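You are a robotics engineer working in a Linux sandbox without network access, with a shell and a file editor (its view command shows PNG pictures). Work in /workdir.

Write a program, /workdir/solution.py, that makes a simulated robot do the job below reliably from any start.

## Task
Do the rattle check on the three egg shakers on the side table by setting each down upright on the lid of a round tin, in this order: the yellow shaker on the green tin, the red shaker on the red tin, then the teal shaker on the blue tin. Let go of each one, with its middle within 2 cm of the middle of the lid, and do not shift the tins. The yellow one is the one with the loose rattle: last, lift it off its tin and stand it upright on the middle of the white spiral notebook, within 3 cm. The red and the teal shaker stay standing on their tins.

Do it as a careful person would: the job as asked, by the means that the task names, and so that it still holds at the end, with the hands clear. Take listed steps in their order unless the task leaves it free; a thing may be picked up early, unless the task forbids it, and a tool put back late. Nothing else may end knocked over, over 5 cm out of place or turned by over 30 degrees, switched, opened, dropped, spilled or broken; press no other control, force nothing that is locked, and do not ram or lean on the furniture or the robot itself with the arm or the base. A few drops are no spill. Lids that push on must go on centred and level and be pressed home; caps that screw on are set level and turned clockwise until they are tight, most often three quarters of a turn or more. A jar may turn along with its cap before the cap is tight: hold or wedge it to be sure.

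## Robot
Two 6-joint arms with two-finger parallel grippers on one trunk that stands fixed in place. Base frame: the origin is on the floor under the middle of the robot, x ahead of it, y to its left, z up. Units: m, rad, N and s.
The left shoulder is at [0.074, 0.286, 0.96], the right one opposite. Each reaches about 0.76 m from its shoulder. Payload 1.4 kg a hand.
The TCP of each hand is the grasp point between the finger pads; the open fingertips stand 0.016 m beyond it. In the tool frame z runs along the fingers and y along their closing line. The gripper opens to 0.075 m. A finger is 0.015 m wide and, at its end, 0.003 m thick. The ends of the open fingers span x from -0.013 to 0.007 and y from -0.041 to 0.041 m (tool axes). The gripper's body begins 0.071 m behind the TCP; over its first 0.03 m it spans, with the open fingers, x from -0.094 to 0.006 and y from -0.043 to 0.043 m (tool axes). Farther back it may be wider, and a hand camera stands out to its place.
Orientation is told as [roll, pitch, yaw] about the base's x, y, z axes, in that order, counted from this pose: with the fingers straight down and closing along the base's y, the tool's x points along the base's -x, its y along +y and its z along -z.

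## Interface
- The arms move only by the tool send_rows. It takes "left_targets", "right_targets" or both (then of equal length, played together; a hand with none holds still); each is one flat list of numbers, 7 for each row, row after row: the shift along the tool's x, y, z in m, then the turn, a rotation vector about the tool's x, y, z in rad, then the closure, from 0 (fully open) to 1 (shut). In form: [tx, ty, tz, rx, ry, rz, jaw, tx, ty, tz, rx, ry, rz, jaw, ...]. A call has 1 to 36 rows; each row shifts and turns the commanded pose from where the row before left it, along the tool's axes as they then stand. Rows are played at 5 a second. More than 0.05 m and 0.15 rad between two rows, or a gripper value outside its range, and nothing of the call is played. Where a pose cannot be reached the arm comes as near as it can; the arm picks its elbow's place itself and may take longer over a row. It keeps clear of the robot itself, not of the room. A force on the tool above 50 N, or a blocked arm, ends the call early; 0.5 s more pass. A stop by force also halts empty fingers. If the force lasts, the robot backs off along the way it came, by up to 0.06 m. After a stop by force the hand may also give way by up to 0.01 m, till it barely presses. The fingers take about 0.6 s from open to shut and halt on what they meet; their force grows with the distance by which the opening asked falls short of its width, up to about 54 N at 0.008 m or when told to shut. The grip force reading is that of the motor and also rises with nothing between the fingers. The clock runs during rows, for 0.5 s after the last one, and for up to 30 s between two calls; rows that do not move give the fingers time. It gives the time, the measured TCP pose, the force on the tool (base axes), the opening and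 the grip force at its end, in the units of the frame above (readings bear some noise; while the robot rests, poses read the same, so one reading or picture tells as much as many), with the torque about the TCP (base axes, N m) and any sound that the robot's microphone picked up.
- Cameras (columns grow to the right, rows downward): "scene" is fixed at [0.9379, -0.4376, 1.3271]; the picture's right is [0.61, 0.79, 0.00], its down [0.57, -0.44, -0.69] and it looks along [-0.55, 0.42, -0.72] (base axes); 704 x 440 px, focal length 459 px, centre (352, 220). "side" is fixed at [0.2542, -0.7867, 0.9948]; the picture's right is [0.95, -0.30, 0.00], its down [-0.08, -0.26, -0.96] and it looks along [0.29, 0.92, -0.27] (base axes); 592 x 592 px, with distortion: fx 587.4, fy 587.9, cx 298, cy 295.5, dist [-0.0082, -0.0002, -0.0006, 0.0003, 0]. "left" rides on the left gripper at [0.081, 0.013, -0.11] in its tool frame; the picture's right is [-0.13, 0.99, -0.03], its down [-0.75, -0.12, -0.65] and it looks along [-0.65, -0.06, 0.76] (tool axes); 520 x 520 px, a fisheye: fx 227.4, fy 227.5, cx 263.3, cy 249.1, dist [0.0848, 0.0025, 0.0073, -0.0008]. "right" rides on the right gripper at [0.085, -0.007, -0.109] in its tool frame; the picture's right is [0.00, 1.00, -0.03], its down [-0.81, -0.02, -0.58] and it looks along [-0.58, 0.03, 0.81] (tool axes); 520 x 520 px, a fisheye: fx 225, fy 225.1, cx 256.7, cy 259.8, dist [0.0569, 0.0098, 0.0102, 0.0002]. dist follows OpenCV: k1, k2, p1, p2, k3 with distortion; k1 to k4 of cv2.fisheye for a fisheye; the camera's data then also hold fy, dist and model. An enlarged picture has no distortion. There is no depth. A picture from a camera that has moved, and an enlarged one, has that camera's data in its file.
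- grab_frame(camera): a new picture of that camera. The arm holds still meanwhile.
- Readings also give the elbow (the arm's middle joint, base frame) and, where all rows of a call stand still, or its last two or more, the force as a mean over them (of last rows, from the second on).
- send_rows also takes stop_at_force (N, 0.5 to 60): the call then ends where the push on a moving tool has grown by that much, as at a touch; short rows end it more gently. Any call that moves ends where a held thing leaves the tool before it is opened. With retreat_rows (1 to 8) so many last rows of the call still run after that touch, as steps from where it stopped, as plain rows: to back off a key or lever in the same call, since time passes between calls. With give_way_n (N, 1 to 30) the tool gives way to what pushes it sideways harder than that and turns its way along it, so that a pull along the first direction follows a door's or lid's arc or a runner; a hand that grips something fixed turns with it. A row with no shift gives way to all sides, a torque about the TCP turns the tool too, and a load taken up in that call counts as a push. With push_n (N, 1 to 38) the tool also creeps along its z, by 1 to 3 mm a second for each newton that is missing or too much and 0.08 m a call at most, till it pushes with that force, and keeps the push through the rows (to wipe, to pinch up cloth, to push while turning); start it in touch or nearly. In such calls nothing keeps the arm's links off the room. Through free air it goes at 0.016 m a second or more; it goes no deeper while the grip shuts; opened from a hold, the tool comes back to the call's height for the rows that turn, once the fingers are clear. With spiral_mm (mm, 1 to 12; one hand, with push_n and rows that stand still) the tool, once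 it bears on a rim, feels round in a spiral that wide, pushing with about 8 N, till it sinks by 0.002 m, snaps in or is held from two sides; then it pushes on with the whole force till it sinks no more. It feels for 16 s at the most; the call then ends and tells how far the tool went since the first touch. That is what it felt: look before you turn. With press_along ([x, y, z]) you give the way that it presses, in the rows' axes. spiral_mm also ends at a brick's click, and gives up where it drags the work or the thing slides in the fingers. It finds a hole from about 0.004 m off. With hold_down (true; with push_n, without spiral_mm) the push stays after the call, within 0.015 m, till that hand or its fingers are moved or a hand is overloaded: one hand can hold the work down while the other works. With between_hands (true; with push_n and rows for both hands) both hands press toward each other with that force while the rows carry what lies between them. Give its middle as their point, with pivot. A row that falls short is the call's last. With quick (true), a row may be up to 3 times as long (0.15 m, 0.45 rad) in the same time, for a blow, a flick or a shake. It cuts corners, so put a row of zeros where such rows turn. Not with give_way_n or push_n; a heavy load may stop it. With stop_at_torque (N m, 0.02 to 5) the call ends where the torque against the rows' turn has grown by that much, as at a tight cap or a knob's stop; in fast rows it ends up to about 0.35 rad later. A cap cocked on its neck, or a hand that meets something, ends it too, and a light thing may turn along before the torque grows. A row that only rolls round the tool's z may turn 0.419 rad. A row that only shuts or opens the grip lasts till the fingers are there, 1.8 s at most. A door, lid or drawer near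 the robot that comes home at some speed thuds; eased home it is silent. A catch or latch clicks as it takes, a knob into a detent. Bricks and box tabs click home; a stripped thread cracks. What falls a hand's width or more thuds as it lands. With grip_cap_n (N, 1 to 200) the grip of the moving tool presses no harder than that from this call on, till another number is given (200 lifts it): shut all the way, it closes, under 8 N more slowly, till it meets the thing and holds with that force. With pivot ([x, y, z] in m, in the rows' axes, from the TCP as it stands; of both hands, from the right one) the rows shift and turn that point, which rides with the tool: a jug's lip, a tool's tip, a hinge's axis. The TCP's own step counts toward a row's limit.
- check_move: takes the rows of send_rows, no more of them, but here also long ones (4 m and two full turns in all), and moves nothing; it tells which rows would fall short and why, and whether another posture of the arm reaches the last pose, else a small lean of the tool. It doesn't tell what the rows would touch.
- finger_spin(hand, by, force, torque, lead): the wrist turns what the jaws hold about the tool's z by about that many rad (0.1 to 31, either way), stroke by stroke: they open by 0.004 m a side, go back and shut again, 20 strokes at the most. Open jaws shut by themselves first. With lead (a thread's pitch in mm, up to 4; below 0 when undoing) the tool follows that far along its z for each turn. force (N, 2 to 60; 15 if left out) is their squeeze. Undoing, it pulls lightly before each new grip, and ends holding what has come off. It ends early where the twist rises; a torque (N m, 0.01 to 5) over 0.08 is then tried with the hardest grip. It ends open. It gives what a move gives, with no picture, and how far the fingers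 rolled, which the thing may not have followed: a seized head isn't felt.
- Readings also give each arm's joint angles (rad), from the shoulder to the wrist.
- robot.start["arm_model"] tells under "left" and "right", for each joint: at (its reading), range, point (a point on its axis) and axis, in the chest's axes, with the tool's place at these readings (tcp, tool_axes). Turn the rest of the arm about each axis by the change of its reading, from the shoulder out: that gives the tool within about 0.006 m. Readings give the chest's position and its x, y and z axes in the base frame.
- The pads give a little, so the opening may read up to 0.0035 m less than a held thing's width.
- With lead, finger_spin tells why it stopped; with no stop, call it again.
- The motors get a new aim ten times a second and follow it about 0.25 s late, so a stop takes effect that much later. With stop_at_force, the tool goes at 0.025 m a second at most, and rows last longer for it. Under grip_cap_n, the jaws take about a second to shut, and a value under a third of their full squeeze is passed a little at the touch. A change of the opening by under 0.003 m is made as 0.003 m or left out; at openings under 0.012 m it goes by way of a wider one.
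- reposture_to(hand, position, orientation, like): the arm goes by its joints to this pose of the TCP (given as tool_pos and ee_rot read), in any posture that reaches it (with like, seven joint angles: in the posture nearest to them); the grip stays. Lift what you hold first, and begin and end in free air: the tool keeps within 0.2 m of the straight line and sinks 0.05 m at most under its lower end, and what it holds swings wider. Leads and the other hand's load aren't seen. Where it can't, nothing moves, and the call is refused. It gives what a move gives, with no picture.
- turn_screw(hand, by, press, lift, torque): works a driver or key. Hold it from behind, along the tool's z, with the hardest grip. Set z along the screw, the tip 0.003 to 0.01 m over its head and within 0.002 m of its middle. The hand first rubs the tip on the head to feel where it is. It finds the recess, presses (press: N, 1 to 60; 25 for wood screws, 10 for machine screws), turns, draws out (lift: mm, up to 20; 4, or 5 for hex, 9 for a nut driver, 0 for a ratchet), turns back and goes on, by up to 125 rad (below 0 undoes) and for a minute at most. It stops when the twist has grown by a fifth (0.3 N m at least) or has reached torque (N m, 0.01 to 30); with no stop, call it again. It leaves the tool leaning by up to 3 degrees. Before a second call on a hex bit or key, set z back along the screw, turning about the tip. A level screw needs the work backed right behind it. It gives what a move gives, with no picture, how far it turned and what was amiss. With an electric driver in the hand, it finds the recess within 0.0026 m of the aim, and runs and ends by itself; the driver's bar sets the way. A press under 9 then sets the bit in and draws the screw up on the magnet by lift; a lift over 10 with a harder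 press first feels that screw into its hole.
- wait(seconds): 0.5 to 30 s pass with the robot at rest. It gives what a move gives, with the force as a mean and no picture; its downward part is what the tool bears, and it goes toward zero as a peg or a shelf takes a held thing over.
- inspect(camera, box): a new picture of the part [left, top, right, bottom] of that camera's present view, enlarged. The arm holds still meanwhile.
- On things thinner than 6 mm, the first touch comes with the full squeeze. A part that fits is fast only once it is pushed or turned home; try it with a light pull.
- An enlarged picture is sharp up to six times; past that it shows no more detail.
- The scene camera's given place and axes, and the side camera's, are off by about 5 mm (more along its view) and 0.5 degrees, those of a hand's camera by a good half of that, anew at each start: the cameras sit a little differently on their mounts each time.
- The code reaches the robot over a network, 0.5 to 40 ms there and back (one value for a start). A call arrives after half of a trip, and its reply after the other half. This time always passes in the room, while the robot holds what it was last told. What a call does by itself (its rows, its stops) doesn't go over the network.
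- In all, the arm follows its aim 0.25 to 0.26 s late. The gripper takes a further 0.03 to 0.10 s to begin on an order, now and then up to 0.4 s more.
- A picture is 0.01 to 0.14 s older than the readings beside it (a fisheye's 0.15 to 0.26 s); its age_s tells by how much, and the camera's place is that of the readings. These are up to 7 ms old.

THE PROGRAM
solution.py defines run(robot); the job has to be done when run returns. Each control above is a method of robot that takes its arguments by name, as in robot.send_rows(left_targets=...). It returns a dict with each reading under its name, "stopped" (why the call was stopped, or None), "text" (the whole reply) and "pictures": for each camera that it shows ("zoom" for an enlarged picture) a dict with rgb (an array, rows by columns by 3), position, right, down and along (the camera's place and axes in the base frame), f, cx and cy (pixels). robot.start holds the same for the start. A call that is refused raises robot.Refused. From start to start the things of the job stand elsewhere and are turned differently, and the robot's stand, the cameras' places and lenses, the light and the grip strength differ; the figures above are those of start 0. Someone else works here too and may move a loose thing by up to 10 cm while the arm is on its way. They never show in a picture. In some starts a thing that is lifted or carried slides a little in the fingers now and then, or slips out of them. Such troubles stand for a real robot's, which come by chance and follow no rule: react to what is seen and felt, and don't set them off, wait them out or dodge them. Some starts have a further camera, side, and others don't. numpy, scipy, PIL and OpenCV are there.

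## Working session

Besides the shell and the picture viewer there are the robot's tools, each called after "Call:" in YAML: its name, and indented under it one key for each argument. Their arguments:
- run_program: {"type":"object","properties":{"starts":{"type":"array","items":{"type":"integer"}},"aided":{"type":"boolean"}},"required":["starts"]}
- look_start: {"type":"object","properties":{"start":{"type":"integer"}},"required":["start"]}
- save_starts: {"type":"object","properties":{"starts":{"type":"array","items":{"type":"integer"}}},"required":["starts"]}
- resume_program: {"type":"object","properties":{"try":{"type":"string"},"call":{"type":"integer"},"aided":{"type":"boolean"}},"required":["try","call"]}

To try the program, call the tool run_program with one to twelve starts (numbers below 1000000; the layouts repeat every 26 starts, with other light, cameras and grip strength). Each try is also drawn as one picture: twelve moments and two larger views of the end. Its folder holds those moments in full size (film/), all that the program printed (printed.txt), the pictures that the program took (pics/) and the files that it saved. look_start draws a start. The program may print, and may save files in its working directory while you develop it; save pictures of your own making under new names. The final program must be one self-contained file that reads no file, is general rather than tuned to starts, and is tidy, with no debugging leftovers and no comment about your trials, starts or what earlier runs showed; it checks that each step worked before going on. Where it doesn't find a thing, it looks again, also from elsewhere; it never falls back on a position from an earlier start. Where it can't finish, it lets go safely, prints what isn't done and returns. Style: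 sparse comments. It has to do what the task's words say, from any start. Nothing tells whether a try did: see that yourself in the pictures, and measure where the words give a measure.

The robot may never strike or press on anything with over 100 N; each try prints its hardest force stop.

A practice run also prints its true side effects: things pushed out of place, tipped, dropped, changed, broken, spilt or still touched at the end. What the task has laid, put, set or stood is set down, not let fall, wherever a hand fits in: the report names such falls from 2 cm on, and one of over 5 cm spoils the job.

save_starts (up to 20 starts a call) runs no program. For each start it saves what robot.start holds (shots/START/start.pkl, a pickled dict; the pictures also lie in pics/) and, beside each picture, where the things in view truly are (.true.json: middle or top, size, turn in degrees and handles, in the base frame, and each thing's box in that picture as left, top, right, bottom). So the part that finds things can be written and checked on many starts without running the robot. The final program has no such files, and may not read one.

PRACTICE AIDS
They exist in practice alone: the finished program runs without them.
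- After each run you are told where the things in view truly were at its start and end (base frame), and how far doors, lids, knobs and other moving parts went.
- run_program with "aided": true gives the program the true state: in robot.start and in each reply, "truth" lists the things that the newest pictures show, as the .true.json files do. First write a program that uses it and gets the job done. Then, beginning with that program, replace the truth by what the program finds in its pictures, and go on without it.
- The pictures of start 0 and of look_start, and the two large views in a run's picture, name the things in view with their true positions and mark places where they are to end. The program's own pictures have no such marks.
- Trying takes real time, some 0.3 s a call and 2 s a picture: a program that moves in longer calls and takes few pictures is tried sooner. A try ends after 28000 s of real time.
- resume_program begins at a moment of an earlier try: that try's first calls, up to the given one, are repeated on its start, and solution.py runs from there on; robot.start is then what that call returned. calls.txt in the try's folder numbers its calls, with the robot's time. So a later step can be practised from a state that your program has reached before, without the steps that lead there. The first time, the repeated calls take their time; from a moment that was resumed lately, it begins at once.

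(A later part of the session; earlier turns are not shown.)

```bash
cd /workdir && cat src/e_plan.py
```

```text
Grip = namedtuple("Grip", "middle axis")
Stand = namedtuple("Stand", "cost pose offset")
Plan = namedtuple("Plan", "cost hand grip pick place goal")
Goal = namedtuple("Goal", "support spot axis")
HOPELESS = 60.0


def shortfall(value, wanted):
    return np.maximum(1 - value / wanted, 0)


class Planner:
    """Chooses the arm, the grip, the poses and the ways, clear of the things, the wall and the robot."""

    def __init__(self, world, hands):
        self.world, self.hands = world, hands
        self.visited = np.concatenate([np.c_[hand.balls_now()[:, :2], hand.radii] for hand in hands])
        self.bounds = None

    def bound_room(self):
        """The wall lies outside the hull of the table's top, the things and the robot as it started."""
        world = self.world
        things = [np.append(world.place(name)[:2], 0.09 if name == BOOK else 0.04) for name in world.known]
        chest = [[x, y, 0.02] for x in (-0.04, 0.16) for y in (-0.43, 0.43)]
        discs = np.array([*self.visited, *things, *chest])
        rims = discs[:, None, :2] + discs[:, None, 2:] * ring_points([(1, 0)], UP, 12)[:, :2]
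        self.bounds = ConvexHull(np.r_[rims.reshape(-1, 2), world.wood]).equations

    def gaps(self, balls, skip=()):
        """How far each point is from the table, the things on it and the robot's chest."""
        world, height = self.world, balls[..., 2]
        chest = np.abs(balls - [0.06, 0, 0.825]) - [0.11, 0.44, 0.04]
        gap = np.minimum(height - world.table, np.linalg.norm(np.maximum(chest, 0), axis=-1) - 0.01)
        for name in world.known - set(skip):
            place = world.place(name)
            aside, above, rounding = distance(balls, place), height - place[2], 0
            if name == BOOK:
                aside, above = world.book_gap(balls) - 0.005, above - 0.003
            elif name in TINS:
                aside = aside - TIN_RADIUS * world.tin_scale
            elif world.upright(name):
                above, rounding = above - 0.007, EGG_RADIUS * world.egg_scale
            else:
                rounding = EGG_HEIGHT / 2 * world.egg_scale
            outside = np.hypot(np.maximum(aside, 0), np.maximum(above, 0))
            gap = np.minimum(gap, outside + np.minimum(np.maximum(aside, above), 0) - rounding)
        return gap

    def costs(self, hand, tcp, axes, skip=()):
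        arm = hand.posture(tcp, axes)
        cost = np.full(len(tcp), np.inf)
        able = (arm["spare_reach"] > 0.0015) & (arm["spare_angle"] > 0.04)
        if able.any():
            balls = hand.balls(tcp[able], axes[able])
            gap = self.gaps(balls, skip) - hand.radii
            fingers, rest = gap[:, :2 * len(FINGER_BALLS)].min(1), gap[:, 2 * len(FINGER_BALLS):].min(1)
            beyond = ((balls[..., :2] @ self.bounds[:, :2].T + self.bounds[:, 2]).max(2) + hand.radii).max(1)
            cost[able] = (8 * shortfall(rest, 0.035) ** 3 + 80 * shortfall(rest, 0.008) ** 2
                          + 3 * shortfall(fingers, 0.01) ** 2 + 30 * shortfall(fingers, 0.003) ** 2
                          + (np.maximum(beyond + 0.015, 0) / 0.015) ** 2
                          + 2 * shortfall(arm["spare_reach"][able], 0.016) ** 2
                          + 2 * shortfall(arm["spare_angle"][able], 0.25) ** 2
                          + 0.25 * arm["joints"][able, 5] ** 2 + 0.8 * (arm["joints"][able, 4] - np.pi / 2) ** 2)
        return cost

    def grips(self, tilts):
        """Ways to hold a shaker by its widest ring, each with its cost. The fingertips give more reach."""
        for tilt in np.radians(tilts):
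            axis = UP @ attitude(0, tilt)
            for ring, extra in [([-0.001, 0, 0.003], 0), ([0.0015, 0, 0.008], 1.0)][:1 + (tilt > 0.7)]:
                yield Grip(ring + 0.0035 * self.world.egg_scale * axis, axis), extra + 2 * (tilt - 0.55) ** 2

    @staticmethod
    def turns_about(grip, axis, step=5):
        """All the tool's attitudes in which the held shaker's axis points along axis."""
        first = frame_about(axis, axis).T @ frame_about(grip.axis, grip.axis)
        return turn(np.outer(np.radians(np.arange(0, 360, step)), axis)) @ first

    def pick(self, hand, grip, egg, middle, axis):
        axes = self.turns_about(grip, axis)
        tcp = middle - axes @ grip.middle
        cost = self.costs(hand, tcp, axes, [egg]) + 30 * axes[:, 2, 1] ** 2
        above = hand.posture(tcp + 0.09 * UP, axes)
        cost[(above["spare_reach"] < 0) | (above["spare_angle"] < 0.02)] = np.inf
        best = np.argmin(cost)
        return Stand(cost[best], (tcp[best], axes[best]), None)

    def spot(self, goal):
        return self.world.place(goal.support) if goal.spot is None else np.append(goal.spot, self.world.level(goal.support))

    def middle(self, goal):
        return self.spot(goal) + UP * self.world.egg_scale * (EGG_HEIGHT / 2 if goal.axis[2] > 0.9 else EGG_RADIUS)

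    def place(self, hand, grip, egg, goal):
        """Far out, the shaker may be set a little short of the spot and on the rim of its foot."""
        middle = self.middle(goal)
        out = unit((middle - hand.kinematics.base) * [1, 1, 0])
        level = self.turns_about(grip, goal.axis)
        best = Stand(np.inf, None, None)
        for lean in np.radians([0, 3, 6, 9]):
            for short in (0, 0.004, 0.008, 0.011, 0.014):
                extra = (lean / 0.08) ** 2 + (short / 0.008) ** 2
                if extra >= best.cost:
                    break
                leaning = turn(lean * np.cross(out, UP))
                axes = leaning @ level
                tcp = middle - out * (short + np.sin(lean) * EGG_HEIGHT / 2) - axes @ grip.middle
                cost = self.costs(hand, tcp, axes, [egg]) + extra
                i = np.argmin(cost)
                if cost[i] < best.cost:
                    best = Stand(cost[i], (tcp[i], axes[i]), -short * out)
        return best

    def direct(self, egg, middle, axis, goal, tilts=range(-4, 62, 2)):
        best = Plan(np.inf, *[None] * 5)
        for hand in self.hands:
            for grip, extra in sorted(self.grips(tilts), key=lambda option: option[1]):
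                if extra >= best.cost:
                    break
                pick = self.pick(hand, grip, egg, middle, axis)
                if extra + pick.cost < min(best.cost, HOPELESS):
                    place = self.place(hand, grip, egg, goal)
                    if extra + pick.cost + place.cost < best.cost:
                        best = Plan(extra + pick.cost + place.cost, hand, grip, pick.pose, place.pose, goal)
        return best

    def plan(self, egg, goal):
        self.bound_room()
        best = self.direct(egg, self.world.place(egg), self.world.axis[egg], goal)
        return best if best.cost < HOPELESS else None

    def route(self, hand, goal, skip=(), grip=None):
        """Poses that lead up, across and down to goal. A held shaker is kept as low as is safe."""
        start = hand.pose
        aside = frame_about(UP, goal[0] - start[0])[0]
        halfway = [part[0] for part in between(start, goal, [0.5])]
        best = np.inf, None
        for height in self.world.table + np.array([0.05, 0.062, 0.075, 0.09, 0.11, 0.135, 0.16, 0.2, 0.26]):
            for bow in (0, 0.03, -0.03, 0.06, -0.06, 0.1, -0.1):
                way = [(np.append(tcp[:2], max(tcp[2], height)), axes)
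                       for tcp, axes in (start, (halfway[0] + bow * aside, halfway[1]), goal)] + [goal]
                cost = 8 * abs(bow) + (25 if grip else 3) * (height - self.world.table)
                if cost >= best[0]:
                    continue
                legs = [between(a, b, np.linspace(0, 1, 10)) for a, b in zip(way, way[1:3])]
                tcp, axes = map(np.concatenate, zip(*legs))
                gap = (self.gaps(hand.balls(tcp, axes), skip) - hand.radii).min()
                if grip:
                    lower_half = tcp + axes @ grip.middle - 0.007 * UP
                    gap = min(gap, self.gaps(lower_half, skip).min() - EGG_RADIUS * self.world.egg_scale + 0.008)
                cost += self.costs(hand, tcp, axes, skip).mean() + 25 * shortfall(gap, 0.026) ** 2
                if cost < best[0]:
                    best = cost, way if bow else [way[0], way[2], goal]
        note("   route", round(best[0], 1), best[1] and [(w[0] - [0, 0, self.world.table]).round(3) for w in best[1]])  #dbg
        return best[1] if best[0] < HOPELESS else None

    def parking(self, idle, worker, poses):
        """A pose in which the idle arm leaves room for the worker's poses, or None if it is best where it is."""
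        legs = [between(a, b, np.linspace(0, 1, 4)) for a, b in zip([worker.pose] + poses, poses)]
        tcp, axes = map(np.concatenate, zip(*legs))
        swept = np.r_[worker.balls(tcp, axes), worker.balls(tcp[3:] + 0.12 * UP, axes[3:])]
        tree = cKDTree(swept.reshape(-1, 3))

        def room(balls):
            return (tree.query(balls)[0] - idle.radii).min(-1) - 0.045

        if room(idle.balls_now()) > 0.05:
            return None
        heading, out, height = np.mgrid[-1.6:1.6:0.1, 0.24:0.37:0.04, 0:0.09:0.04].reshape(3, -1)
        tcp = idle.kinematics.base + np.c_[out * np.cos(heading), out * np.sin(heading), height - 0.04]
        axes = attitude(heading, 0.15)
        cost = self.costs(idle, tcp, axes) + 30 * shortfall(room(idle.balls(tcp, axes)), 0.1) ** 2
        best = np.argmin(cost + 4 * np.linalg.norm(tcp - idle.pose[0], axis=1))
        return tcp[best], axes[best]
```

```bash
cd /workdir && cat src/f_job.py tmp/dbg.py tmp/build.sh
```

```text
STEPS = [("yellow shaker", "green tin", 0.02), ("red shaker", "red tin", 0.02),
         ("teal shaker", "blue tin", 0.02), ("yellow shaker", BOOK, 0.03)]


class Setback(Exception):
    """A step went otherwise than planned; it is begun again from what is seen."""


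class Job:
    def __init__(self, robot):
        self.robot, self.world = robot, World()
        self.hands = [Hand(robot, self.world, side) for side in ("left", "right")]
        self.fixed = [View(picture, name) for name, picture in robot.start["pictures"].items() if name in ("scene", "side")]
        self.planner = Planner(self.world, self.hands)
        self.hand = self.grip = None
        self.steps_done = 0

    def fixed_view(self, whole):
        """A new picture from a fixed camera, enlarged round the things once they are all known."""
        world = self.world
        if len(world.known) == len(EGGS + TINS) + 1:
            eye, axes = world.camera(whole)
            around = np.concatenate([world.place(name) + ring_points([(0.14, 0)], UP, 8) for name in world.known])
            pixels = np.clip(whole.pixels((around - eye) @ axes), 0, whole.size)
            if np.ptp(pixels, axis=0).min() > 40:
                box = [int(value) for value in (*pixels.min(0), *pixels.max(0))]
                return View(self.robot.inspect(camera=whole.source, box=box)["pictures"]["zoom"], whole.source)
        return View(self.robot.grab_frame(camera=whole.source)["pictures"][whole.source], whole.source)

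    def take_in(self, views):
        self.world.observe(views)
        for view in views:
            self.world.observe_book(view)
        report(self, "all")  #dbg

    def look_round(self, hands):
        views = [self.fixed_view(whole) for whole in self.fixed] + [hand.view() for hand in hands]
        self.take_in(views)
        return views

    def look(self, with_book=False):
        view = self.hand.view()
        self.world.observe([view])
        if with_book:
            self.world.observe_book(view)
        if self.world.held:
            self.check_grip(view)
        report(self, "look")  #dbg

    def map_table(self, views):
        for view in views:
            if len(self.world.seen) > 2 and any(self.world.seen[n].view is view for n in self.world.seen if n != BOOK) or view.source == "scene" and self.world.known:
                self.world.observe_wood(view)
        self.planner.bound_room()

    def survey(self):
        views = self.fixed + [hand.first_view for hand in self.hands]
        self.take_in(views)
        self.map_table(views)
        wanted = set(EGGS + TINS + [BOOK])
        for attempt in range(8):
            if wanted <= self.world.known:
                return
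            places = [self.world.place(name) for name in sorted(self.world.known)]
            if places:
                middle = np.mean(places, 0)
                spot = middle if attempt < 2 else (middle + 2 * places[attempt % len(places)]) / 3
            else:
                eye, axes = self.world.camera(self.fixed[0])
                spot = eye + axes[:, 2] * (self.world.table - eye[2]) / axes[2, 2]
            self.peer_at(spot, attempt, 0.2 if places else 0.3)
            self.map_table(self.look_round(self.hands))
        if not wanted <= self.world.known:
            raise Setback("not found: " + ", ".join(sorted(wanted - self.world.known)))

    def peer_at(self, spot, attempt, height=0.18):
        """Brings a hand's camera over spot, from another side at each attempt."""
        options = []
        for hand in self.hands:
            out = (spot - hand.kinematics.base) * [1, 1, 0]
            shift = (0, 0.08, -0.08)[attempt % 3] * np.cross(UP, unit(out))
            back, tilt = np.mgrid[0:0.21:0.04, 0.1:0.8:0.15].reshape(2, -1)
            tcp = np.append(spot[:2], self.world.table + height) + shift - np.outer(back, unit(out))
            axes = attitude(np.arctan2(out[1], out[0]), tilt)
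            cost = self.planner.costs(hand, tcp, axes) + 10 * back + (tilt - 0.4) ** 2
            cost += (hand is self.hand) * (2.0 if attempt % 2 else -1.0)
            best = np.argmin(cost)
            options.append((cost[best], hand, (tcp[best], axes[best])))
        cost, hand, pose = min(options, key=lambda option: option[0])
        if cost < HOPELESS:
            with suppress(Setback):
                self.use(hand, [pose])
                self.go(pose)

    def use(self, hand, poses):
        idle = self.hands[1 - self.hands.index(hand)]
        parking = self.planner.parking(idle, hand, poses)
        if parking is not None:
            note("  park", idle.side, parking[0])  #dbg
            self.hand = idle
            self.go(parking)
        self.hand = hand

    def go(self, pose, speed=0.14):
        way = self.planner.route(self.hand, pose, [self.world.held], self.grip)
        if way is None or not self.hand.travel(way, speed):
            raise Setback("the way is not free")

    def find(self, egg):
        for attempt in range(6):
            self.look_round([self.hand] if self.hand else self.hands)
            if egg in self.world.seen and self.world.seen[egg].clear:
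                return
            self.peer_at(self.world.place(egg), attempt)
        raise Setback(f"the {egg} is not to be seen")

    def take(self, egg, plan):
        """Comes down over the shaker by sight, in short steps, and grips it."""
        world, hand, axes = self.world, self.hand, plan.pick[1]
        planned = world.place(egg)
        self.go((plan.pick[0] + 0.09 * UP, axes))
        fine_steps = 0
        for _ in range(24):
            self.look()
            if egg not in world.seen or distance(world.place(egg), planned) > 0.02:
                raise Setback(f"the {egg} is no longer where it was")
            goal = world.place(egg) - axes @ plan.grip.middle
            if self.planner.costs(hand, goal[None], axes[None], [egg])[0] > plan.cost + 6:
                raise Setback(f"there is no room to take the {egg} so")
            lack = goal - hand.pose[0]
            height, aside = -lack[2], np.linalg.norm(lack[:2])
            note("   take lack", (lack @ axes * 1000).round(1), "deg", np.degrees(rotvec(axes @ hand.pose[1].T)).round(1))  #dbg
            if np.all(np.abs(lack @ axes) < np.array([0.002, 0.001, 0.0035]) * (1 + 0.15 * fine_steps)):
                break
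            fine_steps += height < 0.005
            if aside > 0.007 and height > 0.005:
                lack[2] = min(0, 0.06 - height)
            elif height > 0.014:
                lack[2] = -min(0.03, height - 0.009)
            if not hand.nudge(lack, axes if height > 0.014 else None):
                raise Setback("the hand met something")
        else:
            raise Setback(f"the hand does not settle on the {egg}")
        tcp, axes = hand.pose
        self.grip = Grip((world.place(egg) - tcp) @ axes, world.axis[egg] @ axes)
        world.held = egg
        hand.grip(1.0)
        self.look()

    def check_grip(self, view):
        """Measures how the held shaker sits in the fingers."""
        world, hand = self.world, self.hand
        if hand.width < 1.4 * EGG_RADIUS * world.egg_scale:
            raise Setback(f"the {world.held} is not in the hand")
        eye, axes = hand.mount
        outline = Outline(view, world.held, (self.grip.middle - eye) @ axes / world.egg_scale, self.grip.axis @ axes)
        note("   held", round(outline.support, 2), round(outline.match, 2), ((eye + axes @ outline.place * world.egg_scale) * 1000).round(1), hand.width)  #dbg
        if outline.likely:
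            self.grip = Grip(eye + axes @ outline.place * world.egg_scale, self.grip.axis)

    def underside(self, goal):
        """The held shaker's lowest level, under the point over which its middle will come to rest."""
        tcp, axes = self.hand.pose
        middle, axis, scale = tcp + axes @ self.grip.middle, axes @ self.grip.axis, self.world.egg_scale
        foot = middle - axis * scale * EGG_HEIGHT / 2 * (goal.axis[2] > 0.9)
        return np.append(foot[:2], middle[2] + scale * ring_points(EGG_RINGS, axis)[:, 2].min())

    def carry(self, egg, goal):
        """Brings the held shaker to just above its place, following the place if that is moved."""
        for _ in range(5):
            stand, spot = self.planner.place(self.hand, self.grip, egg, goal), self.planner.spot(goal)
            if stand.cost > HOPELESS:
                raise Setback(f"the {goal.support} is out of reach with this grip")
            self.go((stand.pose[0] + 0.018 * UP, stand.pose[1]), 0.09)
            self.look(goal.support == BOOK)
            if goal.spot is None and goal.support not in self.world.seen:
                self.look_round([self.hand])
            if distance(self.planner.spot(goal), spot) < 0.012:
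                return stand
        raise Setback(f"the {goal.support} keeps moving")

    def lower(self, goal, stand):
        """Lowers the shaker by sight, then on by feel till the surface holds the hand up."""
        hand, planned = self.hand, self.planner.spot(goal)
        for step in range(12):
            if distance(self.planner.spot(goal), planned) > 0.012:
                return False
            lack = self.planner.spot(goal) + stand.offset - self.underside(goal)
            gap, aside = -lack[2], np.linalg.norm(lack[:2])
            note("   lower lack", (lack * 1000).round(1), "deg", np.degrees(rotvec(stand.pose[1] @ hand.pose[1].T)).round(1))  #dbg
            if gap < 0.007 and aside < 0.003 + 0.0007 * step:
                break
            lack[2] = min(0, (0.01 if aside > 0.007 else 0.005) - gap) if gap > 0.001 else 0.005
            if not hand.nudge(lack, stand.pose[1] if gap > 0.007 else None, 0.03):
                raise Setback("the hand met something")
            self.look()
        else:
            raise Setback(f"the hand does not settle over the {goal.support}")
        top, asked = hand.read[0][2], 0.0
        for step in [max(gap, 0) + 0.001] + [0.0015] * 8:
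            if not hand.nudge(-step * UP, speed=0.012):
                raise Setback("the hand met something")
            asked, sunk = asked + step, top - hand.read[0][2]
            note("   feel gap %.1f asked %.1f sunk %.1f" % (gap * 1000, asked * 1000, sunk * 1000))  #dbg
            if asked - sunk > (0.002 if sunk > gap - 0.002 else 0.005) or sunk > gap + 0.004:
                break
        self.look()
        return True

    def let_go(self, support):
        world, hand, egg = self.world, self.hand, self.world.held
        tcp, axes = hand.pose
        axis = axes @ self.grip.axis
        world.state[world.part[egg]] = (tcp + axes @ self.grip.middle)[:2]
        world.axis[egg] = UP if axis[2] > 0.9 else unit(axis * [1, 1, 0])
        world.rests_on[egg] = support
        world.loosen(egg, 0.006)
        world.held = self.grip = None
        hand.grip(0.0)

    def withdraw(self, egg=None):
        """Rises straight up, with the fingers evenly on both sides of the shaker."""
        hand, world = self.hand, self.world
        tcp, axes = hand.pose
        aside = (world.place(egg) - tcp) @ axes[:, 1] if egg in world.seen else 0
        rise = world.table + 0.15 - tcp[2]
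        if rise > 0.01:
            first = hand.aim[0] + min(rise, 0.03) * UP + axes[:, 1] * aside * (abs(aside) < 0.015)
            hand.follow([(first, hand.aim[1]), (first + max(rise - 0.03, 0) * UP, hand.aim[1])], 0.07)

    def transfer(self, egg, plan):
        self.use(plan.hand, [plan.pick, plan.place])
        self.take(egg, plan)
        for _ in range(3):
            if self.lower(plan.goal, self.carry(egg, plan.goal)):
                break
        else:
            raise Setback(f"the {plan.goal.support} keeps moving")
        self.let_go(plan.goal.support)
        self.look()
        self.withdraw(egg)
        self.look(plan.goal.support == BOOK)

    def recover(self):
        """Leaves the hand empty, open and above the things."""
        if self.hand is None:
            return
        if self.world.held:
            self.let_go(TABLE)
        self.withdraw()

    def stands(self, egg, support, tolerance):
        world = self.world
        return (world.upright(egg) and world.rests_on[egg] == support
                and distance(world.place(egg), world.place(support)) < 0.85 * tolerance)

    def accomplish(self, egg, support, tolerance):
        trouble = None
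        for _ in range(10):
            if trouble or egg not in self.world.seen or not self.world.seen[egg].clear:
                self.find(egg)
            if self.stands(egg, support, tolerance):
                return
            plan = self.planner.plan(egg, Goal(support, None, UP))
            if plan is None:
                raise Setback(f"no safe way to bring the {egg} to the {support}")
            note("PLAN", egg, plan.goal, plan.hand.side, "cost %.1f tilt %.0f" % (plan.cost, np.degrees(np.arccos(-plan.pick[1][2, 2]))), "place tilt %.0f" % np.degrees(np.arccos(-plan.place[1][2, 2])), (plan.grip.middle * 1000).round(1))  #dbg
            try:
                self.transfer(egg, plan)
                trouble = None
            except Setback as setback:
                trouble = setback
                note("SETBACK", setback)  #dbg
                self.recover()
        raise Setback(trouble or f"the {egg} does not stay on the {support}")

    def work(self):
        self.survey()
        for step in STEPS:
            self.accomplish(*step)
            self.steps_done += 1
            note("DONE", step)  #dbg


def run(robot):
    robot = Recorder(robot)  #dbg
    job = Job(robot)
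    try:
        job.work()
    except (Setback, robot.Refused) as trouble:
        job.recover()
        print("Stopped:", trouble)
        for egg, support, _ in STEPS[job.steps_done:]:
            print(f"Not done: the {egg} on the {support}")
    finally:  #dbg
        robot.close()  #dbg

import pickle,time
np.set_printoptions(precision=4,suppress=True,linewidth=250)
NOTES=[];REC={}
def note(*a): NOTES.append(' '.join(map(str,a)))
class Recorder:
    def __init__(s,robot):
        s.robot=robot;s.start=dict(robot.start);s.Refused=robot.Refused;s.calls=[];REC['r']=s;s.truth=robot.start.get('truth');s.time=0;s.t0=time.process_time()
        if NOSIDE and int(abs(s.start['pictures']['scene']['position'][0])*1e4+.5)%2: s.start['pictures']={k:v for k,v in s.start['pictures'].items() if k!='side'};note('no side camera')
    def __getattr__(s,name):
        def call(**kw):
            r=getattr(s.robot,name)(**kw);s.calls.append((name,kw,r));s.time=r.get('time',s.time)
            if r.get('pictures'): s.truth=r.get('truth')
            for k in r:
                if 'sound' in k or 'heard' in k: note('   !! sound',k,r[k])
            return r
        return call
    def close(s):
        note('END time',s.time,'calls',len(s.calls),'cpu %.0f'%(time.process_time()-s.t0))
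        open('notes.txt','w').write('\n'.join(NOTES)+'\n');pickle.dump((s.start,s.calls),open('rec.pkl','wb'))
def report(job,tag):
    w=job.world;r=REC['r'];o=f'  [{len(r.calls)} t{r.time}] {tag} '+','.join(n[0]+n.split()[-1][0]+('' if n==BOOK or w.seen[n].clear else '?') for n in w.seen)
    h=job.hand
    if h: o+=f' z{(h.pose[0][2]-w.table)*1000:.0f} arm {(w.state[w.part[h.side]]*[1e3,1e3,1e3,57.3,57.3,57.3]).round(1)}'
    T=[t for t in r.truth or [] if 'size' in t]
    tins=[t for t in T if t['name'].endswith(' tin')];eggs=[t for t in T if t['name']=='egg shaker']
    if tins: o+=f" dh{(w.table-tins[0]['foot_top_z'][0])*1000:.1f} sc {w.egg_scale:.3f} {w.tin_scale:.3f}"
    if eggs and h:
        t=min(eggs,key=lambda t:np.linalg.norm(t['centre']-h.pose[0]));o+=f" | egg {t['centre']} tilt {t['tilt']}"
        if tins: o+=f" up {(t['centre'][2]-t['size'][2]/2-tins[0]['foot_top_z'][0])*1000:.1f}"
        if w.held: o+=f" est-true {((h.pose[0]+h.pose[1]@job.grip.middle-t['centre'])*1000).round(1)} esttilt {np.degrees(np.arccos(min(1,(h.pose[1]@job.grip.axis)[2]))):.0f}"
    note(o)
NOSIDE=True
#!/bin/bash
# build.sh [final]
cd /workdir
if [ "$1" = final ]; then cat src/[a-f]_*.py | grep -v '#dbg' > solution.py; else cat src/[a-f]_*.py tmp/dbg.py > solution.py; fi
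python3 -c "import ast;ast.parse(open('/workdir/solution.py').read())" && wc -l solution.py
```

Call:
run_program:
  starts: [1]
  aided: true

```text
start 1: the program ran to its end; ended at 92 s after 82 calls; force stops 0; side effects: none; picture: runs/006_start1/film.png
truly, at the start (base frame, m): egg shaker middle [0.44, -0.065, 0.594], turned -48.0 degrees; flux tin middle [0.509, 0.004, 0.577], turned -58.0 degrees; egg shaker middle [0.514, -0.132, 0.594], turned -64.0 degrees; tip cleaner tin middle [0.603, -0.065, 0.577], turned -38.0 degrees; egg shaker middle [0.5, 0.206, 0.594], turned -46.0 degrees; fader grease tin middle [0.598, 0.117, 0.577], turned -32.0 degrees; spiral notebook middle [0.37, 0.089, 0.572], turned -44.0 degrees; booth microphone plug middle [0.67, -0.227, 0.592], turned -54.0 degrees
truly, at the end (base frame, m): egg shaker middle [0.513, 0.006, 0.615], turned -44.0 degrees; flux tin middle [0.509, 0.004, 0.577], turned -58.0 degrees; egg shaker middle [0.606, -0.061, 0.615], turned -58.0 degrees; tip cleaner tin middle [0.604, -0.065, 0.577], turned -38.0 degrees; egg shaker middle [0.5, 0.206, 0.594], turned -46.0 degrees; fader grease tin middle [0.598, 0.117, 0.577], turned -32.0 degrees; spiral notebook middle [0.37, 0.089, 0.572], turned -44.0 degrees; booth microphone plug middle [0.67, -0.227, 0.592], turned -54.0 degrees; earbud case middle [0.792, -0.094, 0.574], turned -46.0 degrees; booth microphone cable middle [0.808, -0.349, 0.734]
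truly, parts that move: booth microphone plug latch turns from 0 (shut) to 11 (open) degrees: -0 at the start, -0 to -0 on the way, -0 at the end
Stopped: the red shaker is not to be seen
Not done: the red shaker on the red tin
Not done: the teal shaker on the blue tin
Not done: the yellow shaker on the notebook
```

```bash
cd /workdir && cat runs/006_start1/notes.txt; ls runs/006_start1 runs/006_start1/pics | head -80
```

```text
no side camera
  [0 t0] all rs,bt,ts,ys,rt,gt,nn dh2.1 sc 0.941 0.957
PLAN yellow shaker Goal(support='green tin', spot=None, axis=array([0., 0., 1.])) right cost 0.0 tilt 32 place tilt 32 [-2.7  0.   0.2]
   route 0.2 [array([ 0.36 , -0.166,  0.303]), array([ 0.434, -0.067,  0.115]), array([ 0.434, -0.067,  0.115])]
  [2 t4.5] look bt?,rs,ts,ys,rt,gt z121 arm [-0.5 -1.8 -2.5  0.2 -0.3 -1.3] dh0.6 sc 0.946 0.962 | egg [0.44, -0.065, 0.594] tilt 0 up -0.5
   take lack [47.2  3.1 83.9] deg [ 0.2 -0.8  0.4]
  [4 t6.2] look bt?,rs,ys,ts,rt,gt z92 arm [-0.4 -2.2 -2.3  0.1 -0.3 -1.4] dh0.6 sc 0.946 0.961 | egg [0.44, -0.065, 0.594] tilt 0 up -0.5
   take lack [35.8  1.  56. ] deg [-0.2 -0.  -0.1]
  [6 t7.8] look bt?,rs,rt,ts,ys z62 arm [-0.5 -2.5 -2.1  0.1 -0.4 -1.5] dh0.5 sc 0.947 0.960 | egg [0.44, -0.065, 0.594] tilt 0 up -0.5
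   take lack [20.2 -0.9 30.5] deg [-0.3  0.  -0.3]
   misfit right blue tin 134 False False
  [8 t9.4] look ts?,rs,ys z36 arm [-0.8 -2.3 -2.8  0.2 -0.5 -1.5] dh0.1 sc 0.946 0.960 | egg [0.44, -0.065, 0.594] tilt 0 up -0.5
   take lack [ 6.5 -0.9  9. ] deg [ 0.2  0.1 -0.2]
   misfit right blue tin 112 False False
  [10 t10.8] look ts?,rs?,ys z23 arm [-1.6 -2.5 -1.6  0.2 -0.5 -1.3] dh0.4 sc 0.942 0.959 | egg [0.44, -0.065, 0.594] tilt 0 up -0.5
   take lack [-0.5 -0.8 -1.6] deg [ 0.1 -0.1 -0. ]
   misfit right red tin 180 False False
   held 0.67 0.67 [ 1.6 -0.5 -4.1] 0.0415
  [12 t14.7] look rs,ts z24 arm [-1.4 -2.  -2.4  0.2 -0.5 -1.6] dh0.6 sc 0.941 0.959 | egg [0.44, -0.064, 0.594] tilt 0 up -0.5 est-true [-5.6 -2.9  0.5] esttilt 1
   route 1.7 [array([ 0.437, -0.065,  0.062]), array([0.508, 0.006, 0.063]), array([0.508, 0.006, 0.063])]
   held 0.64 0.66 [ 1.8 -0.6 -4. ] 0.0415
  [14 t17.4] look rs?,ts,gt,rt z68 arm [ 1.9 -2.1 -1.2  0.2 -0.2 -1.4] dh-0.6 sc 0.943 0.963 | egg [0.512, 0.006, 0.637] tilt 1 up 42.5 est-true [-6.6 -3.5 -0.6] esttilt 0
   lower lack [  0.5   1.3 -22.3] deg [-0.1  0.2  0.8]
   held 0.55 0.62 [ 0.3 -0.1 -2.1] 0.0415
  [16 t18.9] look ts,gt?,rt z47 arm [ 2.1 -2.1 -1.   0.3 -0.5 -1.5] dh-0.6 sc 0.943 0.964 | egg [0.511, 0.005, 0.617] tilt 1 up 22.5 est-true [-5.1 -1.5 -2.1] esttilt 0
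   lower lack [ 0.1  0.4 -0.9] deg [ 0.3 -0.   0.3]
   feel gap 0.9 asked 1.9 sunk 1.2
   feel gap 0.9 asked 3.4 sunk 1.4
   feel gap 0.9 asked 4.9 sunk 1.3
   held 0.67 0.63 [ 1.1 -0.4 -3.4] 0.0415
  [20 t21.9] look ts,gt?,rt z45 arm [ 2.2 -2.2 -0.8  0.4 -0.6 -1.5] dh-0.6 sc 0.942 0.964 | egg [0.513, 0.006, 0.615] tilt 1 up 20.5 est-true [-5.7 -1.9 -0.8] esttilt 0
  [22 t24.5] look ys,ts,gt?,rt z46 arm [ 2.5 -1.3 -0.8  0.3 -0.6 -1.6] dh-0.6 sc 0.942 0.965 | egg [0.513, 0.006, 0.615] tilt 0 up 20.5
  [24 t27.2] look rs,ys,ts,gt?,rt,bt z134 arm [ 4.  -2.   0.4  0.3 -0.6 -1.5] dh-1.0 sc 0.943 0.967 | egg [0.513, 0.006, 0.615] tilt 0 up 20.5
DONE ('yellow shaker', 'green tin', 0.02)
PLAN red shaker Goal(support='red tin', spot=None, axis=array([0., 0., 1.])) right cost 0.0 tilt 32 place tilt 32 [-2.7  0.   0.2]
   route 0.2 [array([0.507, 0.005, 0.134]), array([ 0.508, -0.132,  0.115]), array([ 0.508, -0.132,  0.115])]
  [26 t29.3] look ys,rs,ts,gt?,rt z111 arm [ 3.1  2.  -0.1  0.1 -0.7 -1.5] dh-2.1 sc 0.946 0.969 | egg [0.514, -0.132, 0.594] tilt 0 up -0.5
   take lack [43.2 -5.8 73.8] deg [ 0.2 -0.9 -0.6]
  [28 t31.0] look ys,rs,ts,gt?,rt z90 arm [ 2.1  1.7 -0.3  0.  -0.6 -1.5] dh-2.4 sc 0.946 0.970 | egg [0.514, -0.132, 0.594] tilt 0 up -0.5
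   take lack [35.2 -1.3 54.3] deg [-0.3  0.2 -0. ]
  [30 t32.6] look rs,ys,ts,gt? z62 arm [ 1.8  2.1 -0.5  0.  -0.5 -1.6] dh-2.4 sc 0.946 0.970 | egg [0.514, -0.132, 0.594] tilt 0 up -0.5
   take lack [23.   0.6 29.3] deg [-0.4  0.5  0.2]
  [32 t34.3] look ys,rs,gt?,ts z36 arm [ 1.4  1.1 -1.1  0.1 -0.5 -1.6] dh-2.6 sc 0.946 0.971 | egg [0.514, -0.132, 0.594] tilt 0 up -0.5
   take lack [6.4 0.7 8.9] deg [-0.1  0.   0.2]
  [34 t35.6] look ts,rs,gt? z23 arm [ 1.4  1.  -1.   0.2 -0.4 -1.6] dh-2.5 sc 0.946 0.970 | egg [0.514, -0.132, 0.594] tilt 0 up -0.5
   take lack [-2.8  0.7 -0.5] deg [-0.  -0.1  0.2]
  [36 t36.8] look ys?,rs,gt?,ts z27 arm [ 1.6  0.1 -1.3  0.  -0.5 -1.5] dh-2.5 sc 0.946 0.970 | egg [0.514, -0.132, 0.594] tilt 0 up -0.5
   take lack [ 5.1  0.6 -1.4] deg [-0.2  0.6  0.2]
  [38 t38.0] look ys?,rs,ts,gt? z26 arm [ 1.4 -0.9 -1.   0.2 -0.5 -1.4] dh-2.5 sc 0.946 0.970 | egg [0.514, -0.132, 0.594] tilt 0 up -0.5
   take lack [ 3.8  1.2 -1.5] deg [-0.1  0.6  0.3]
  [40 t39.1] look rs,ts,gt? z22 arm [ 1.6 -1.2 -0.9  0.2 -0.4 -1.4] dh-2.5 sc 0.946 0.970 | egg [0.514, -0.132, 0.594] tilt 0 up -0.5
   take lack [-4.5  1.2 -0.6] deg [0.2 0.1 0.3]
  [42 t40.2] look rs,gt?,ts z22 arm [ 1.7 -1.4 -1.1  0.2 -0.4 -1.5] dh-2.5 sc 0.946 0.970 | egg [0.514, -0.132, 0.594] tilt 0 up -0.5
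   take lack [-4.7  0.5 -0.4] deg [0.2 0.1 0.2]
  [44 t41.4] look rs,gt?,ts z23 arm [ 1.8 -1.4 -1.3  0.2 -0.4 -1.5] dh-2.5 sc 0.946 0.969 | egg [0.514, -0.132, 0.594] tilt 0 up -0.5
   take lack [-4.7  0.4 -0.2] deg [ 0.4 -0.3  0.2]
  [46 t42.5] look rs,ts,gt? z25 arm [ 2.2 -1.3 -1.1  0.2 -0.4 -1.5] dh-2.6 sc 0.947 0.969 | egg [0.514, -0.132, 0.594] tilt 0 up -0.5
   take lack [ 0.1 -0.9 -0.4] deg [ 0.4 -0.3  0.1]
   held 0.77 0.58 [-1.8 -0.4 -1.7] 0.0415
  [48 t46.3] look ys,ts,gt? z25 arm [ 2.5 -1.3 -1.1  0.3 -0.4 -1.5] dh-2.6 sc 0.946 0.970 | egg [0.514, -0.131, 0.594] tilt 0 up -0.5 est-true [-6.3 -1.4 -2.2] esttilt 0
   route 1.7 [array([ 0.507, -0.132,  0.062]), array([ 0.599, -0.064,  0.063]), array([ 0.599, -0.064,  0.063])]
   held 0.71 0.61 [-2.  -0.3 -1.5] 0.0415
  [50 t49.0] look ys,bt,gt?,rt z65 arm [ 3.2 -0.6  0.9  0.6 -0.4 -1.2] dh-2.6 sc 0.946 0.970 | egg [0.607, -0.067, 0.635] tilt 0 up 40.5 est-true [-5.5  0.9 -3.5] esttilt 0
   lower lack [ -2.1   2.2 -19.3] deg [0.2 0.2 1.1]
   misfit right blue tin 59 False False
   held 0.72 0.49 [-2.1 -0.3 -1.4] 0.0415
  [52 t50.5] look ys?,gt?,rt z50 arm [ 3.2 -0.8  0.9  0.5 -0.3 -1.2] dh-2.7 sc 0.946 0.970 | egg [0.604, -0.062, 0.62] tilt 0 up 25.5 est-true [-5.7  0.3 -3. ] esttilt 0
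   lower lack [ 1.3 -2.3 -4.8] deg [ 0.  -0.4  0.2]
   feel gap 4.8 asked 5.8 sunk 5.1
   feel gap 4.8 asked 7.3 sunk 4.8
   misfit right blue tin 46 False False
   held 0.69 0.43 [-2.  -0.4 -1.5] 0.0415
  [55 t52.9] look ys?,gt?,rt z45 arm [ 3.2 -0.4  1.   0.4 -0.3 -1.2] dh-2.7 sc 0.946 0.970 | egg [0.606, -0.061, 0.615] tilt 0 up 20.5 est-true [-5.4 -0.  -2.9] esttilt 0
   misfit right blue tin 41 False False
  [57 t55.5] look ys?,rs,gt?,rt z46 arm [ 3.5  0.1  0.6  0.4 -0.3 -1.2] dh-2.7 sc 0.945 0.970 | egg [0.606, -0.061, 0.615] tilt 0 up 20.5
  [59 t58.2] look rs?,ys,ts,gt?,rt,bt z134 arm [ 5.8 -0.9  2.5  0.2 -0.5 -1.2] dh-3.3 sc 0.947 0.972 | egg [0.606, -0.061, 0.615] tilt 0 up 20.5
  [61 t58.2] all rs?,rt,ts,ys,gt?,bt z134 arm [ 4.9 -1.   1.9  0.2 -0.5 -1.1] dh-2.9 sc 0.947 0.972 | egg [0.606, -0.061, 0.615] tilt 0 up 20.5
   route 0.2 [array([ 0.595, -0.063,  0.134]), array([ 0.601, -0.061,  0.18 ]), array([ 0.601, -0.061,  0.18 ])]
  [64 t60.3] all rs?,ts,rt,ys,gt?,bt z167 arm [ 5.5 -1.1  2.7  0.1 -0.5 -1.1] dh-3.0 sc 0.948 0.973 | egg [0.606, -0.061, 0.615] tilt 0 up 20.5
  park right [ 0.3916 -0.1598  0.9202]
   route 0.2 [array([ 0.595, -0.064,  0.167]), array([ 0.392, -0.16 ,  0.356]), array([ 0.392, -0.16 ,  0.356])]
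   route 0.2 [array([0.426, 0.22 , 0.281]), array([0.645, 0.006, 0.18 ]), array([0.645, 0.006, 0.18 ])]
  [68 t67.1] all ys,rt?,bt?,nn z169 arm [17.8 -0.4 -0.7 -1.4  5.3  1.3] dh2.0 sc 0.947 0.971 | egg [0.606, -0.061, 0.615] tilt 0 up 20.5
  park right [ 0.2893 -0.2291  0.9202]
   route 0.2 [array([ 0.394, -0.159,  0.351]), array([ 0.289, -0.229,  0.351]), array([ 0.289, -0.229,  0.351])]
   route 0.2 [array([0.632, 0.009, 0.169]), array([ 0.555, -0.129,  0.18 ]), array([ 0.555, -0.129,  0.18 ])]
  [72 t72.0] all rs?,ts,rt,bt z184 arm [19.1  7.1  3.6 -0.9  6.3  1.7] dh0.7 sc 0.949 0.974 | egg [0.606, -0.061, 0.615] tilt 0 up 20.5
  park left [0.3759 0.1274 0.9202]
   route 0.2 [array([ 0.56 , -0.125,  0.184]), array([0.376, 0.127, 0.352]), array([0.376, 0.127, 0.352])]
   route 0.2 [array([ 0.288, -0.225,  0.353]), array([ 0.599, -0.061,  0.18 ]), array([ 0.599, -0.061,  0.18 ])]
  [76 t80.0] all ts,rs?,rt,ys,gt?,bt z188 arm [ 3.6 -1.7 -1.2 -0.1 -0.3 -1.1] dh0.5 sc 0.949 0.974 | egg [0.606, -0.061, 0.615] tilt 0 up 20.5
  park left [0.3547 0.1754 0.9602]
   route 0.2 [array([0.377, 0.125, 0.35 ]), array([0.355, 0.175, 0.393]), array([0.355, 0.175, 0.393])]
   route 0.2 [array([ 0.603, -0.061,  0.188]), array([0.568, 0.012, 0.18 ]), array([0.568, 0.012, 0.18 ])]
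  [80 t83.7] all rs?,ts,ys,rt,bt z188 arm [ 2.9 -0.7 -2.4 -0.  -0.1 -1.5] dh0.9 sc 0.949 0.974 | egg [0.513, 0.006, 0.615] tilt 0 up 20.5
  park right [ 0.2952 -0.2523  0.9202]
   route 0.2 [array([0.569, 0.016, 0.188]), array([ 0.295, -0.252,  0.352]), array([ 0.295, -0.252,  0.352])]
   route 0.2 [array([0.357, 0.173, 0.391]), array([ 0.555, -0.127,  0.18 ]), array([ 0.555, -0.127,  0.18 ])]
END time 92.2 calls 82 cpu 11
runs/006_start1:
calls.txt
film
film.png
notes.txt
pics
printed.txt
rec.pkl
solution.py

runs/006_start1/pics:
000_left.json
000_left.png
000_right.json
000_right.png
000_scene.json
000_scene.png
000_side.json
000_side.png
002_right.json
002_right.png
005_right.json
005_right.png
007_right.json
007_right.png
009_right.json
009_right.png
011_right.json
011_right.png
014_right.json
014_right.png
016_right.json
016_right.png
018_right.json
018_right.png
023_right.json
023_right.png
025_right.json
025_right.png
028_right.json
028_right.png
030_right.json
030_right.png
032_right.json
032_right.png
035_right.json
035_right.png
037_right.json
037_right.png
039_right.json
039_right.png
041_right.json
041_right.png
044_right.json
044_right.png
046_right.json
046_right.png
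048_right.json
048_right.png
050_right.json
050_right.png
052_right.json
052_right.png
055_right.json
055_right.png
057_right.json
057_right.png
059_right.json
059_right.png
063_right.json
063_right.png
065_right.json
065_right.png
068_right.json
068_right.png
069_zoom.json
069_zoom.png
070_right.json
070_right.png
072_zoom.json
```

View /workdir/runs/006_start1/film.png

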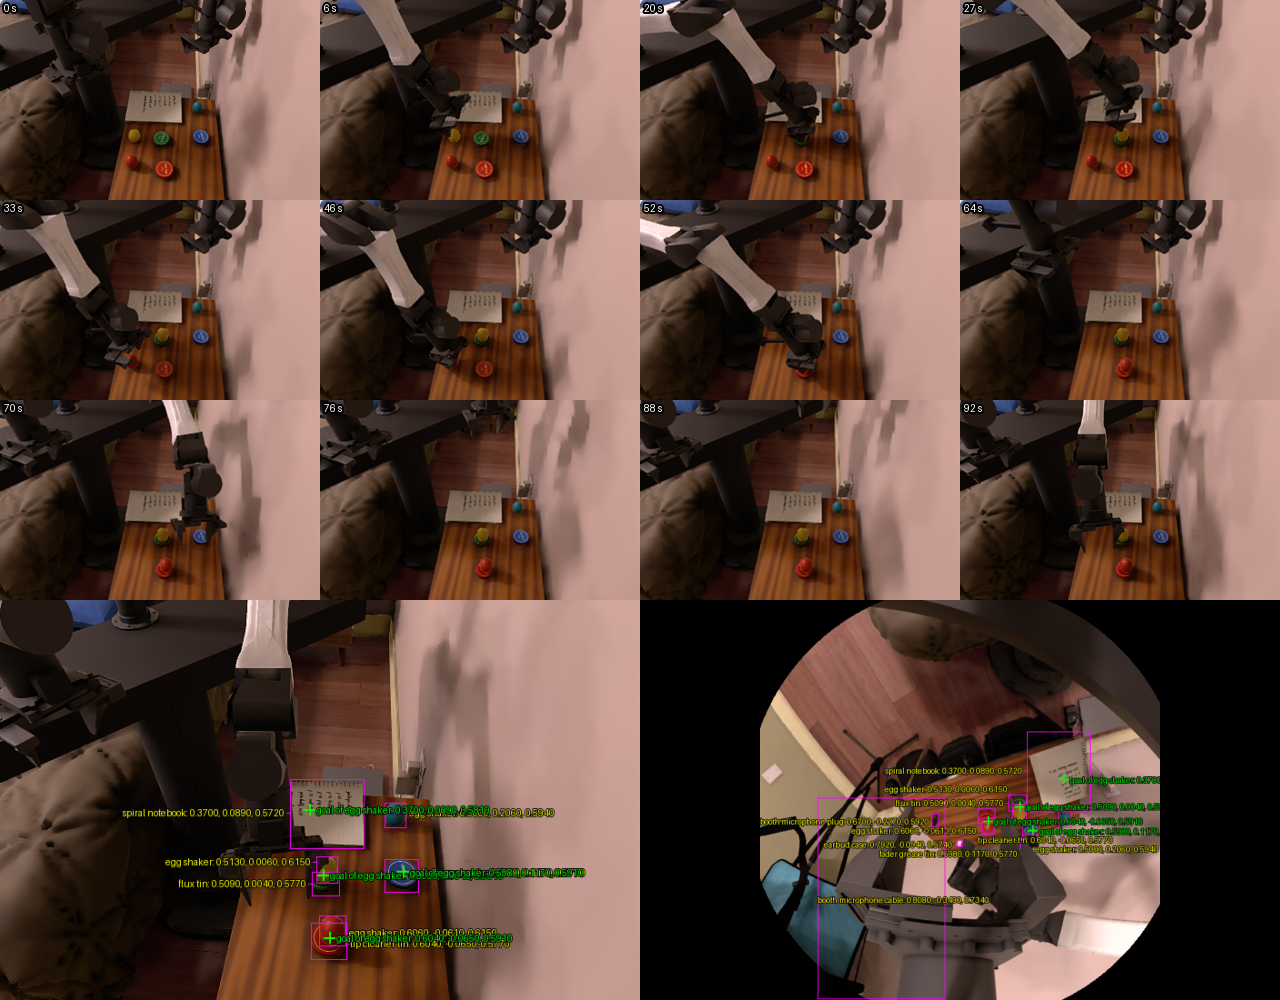

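```bash
cd /workdir && python3 - <<'E'
import re
p='src/f_job.py';s=open(p).read()
s=s.replace("if egg in self.world.seen and self.world.seen[egg].clear:","if egg in self.world.seen:")
s=s.replace("if trouble or egg not in self.world.seen or not self.world.seen[egg].clear:","if trouble or egg not in self.world.seen:")
s=s.replace("np.array([0.002, 0.001, 0.0035])","np.array([0.003, 0.0013, 0.0035])")
open(p,'w').write(s)
E
tmp/build.sh
```

```text
1322 solution.py
```

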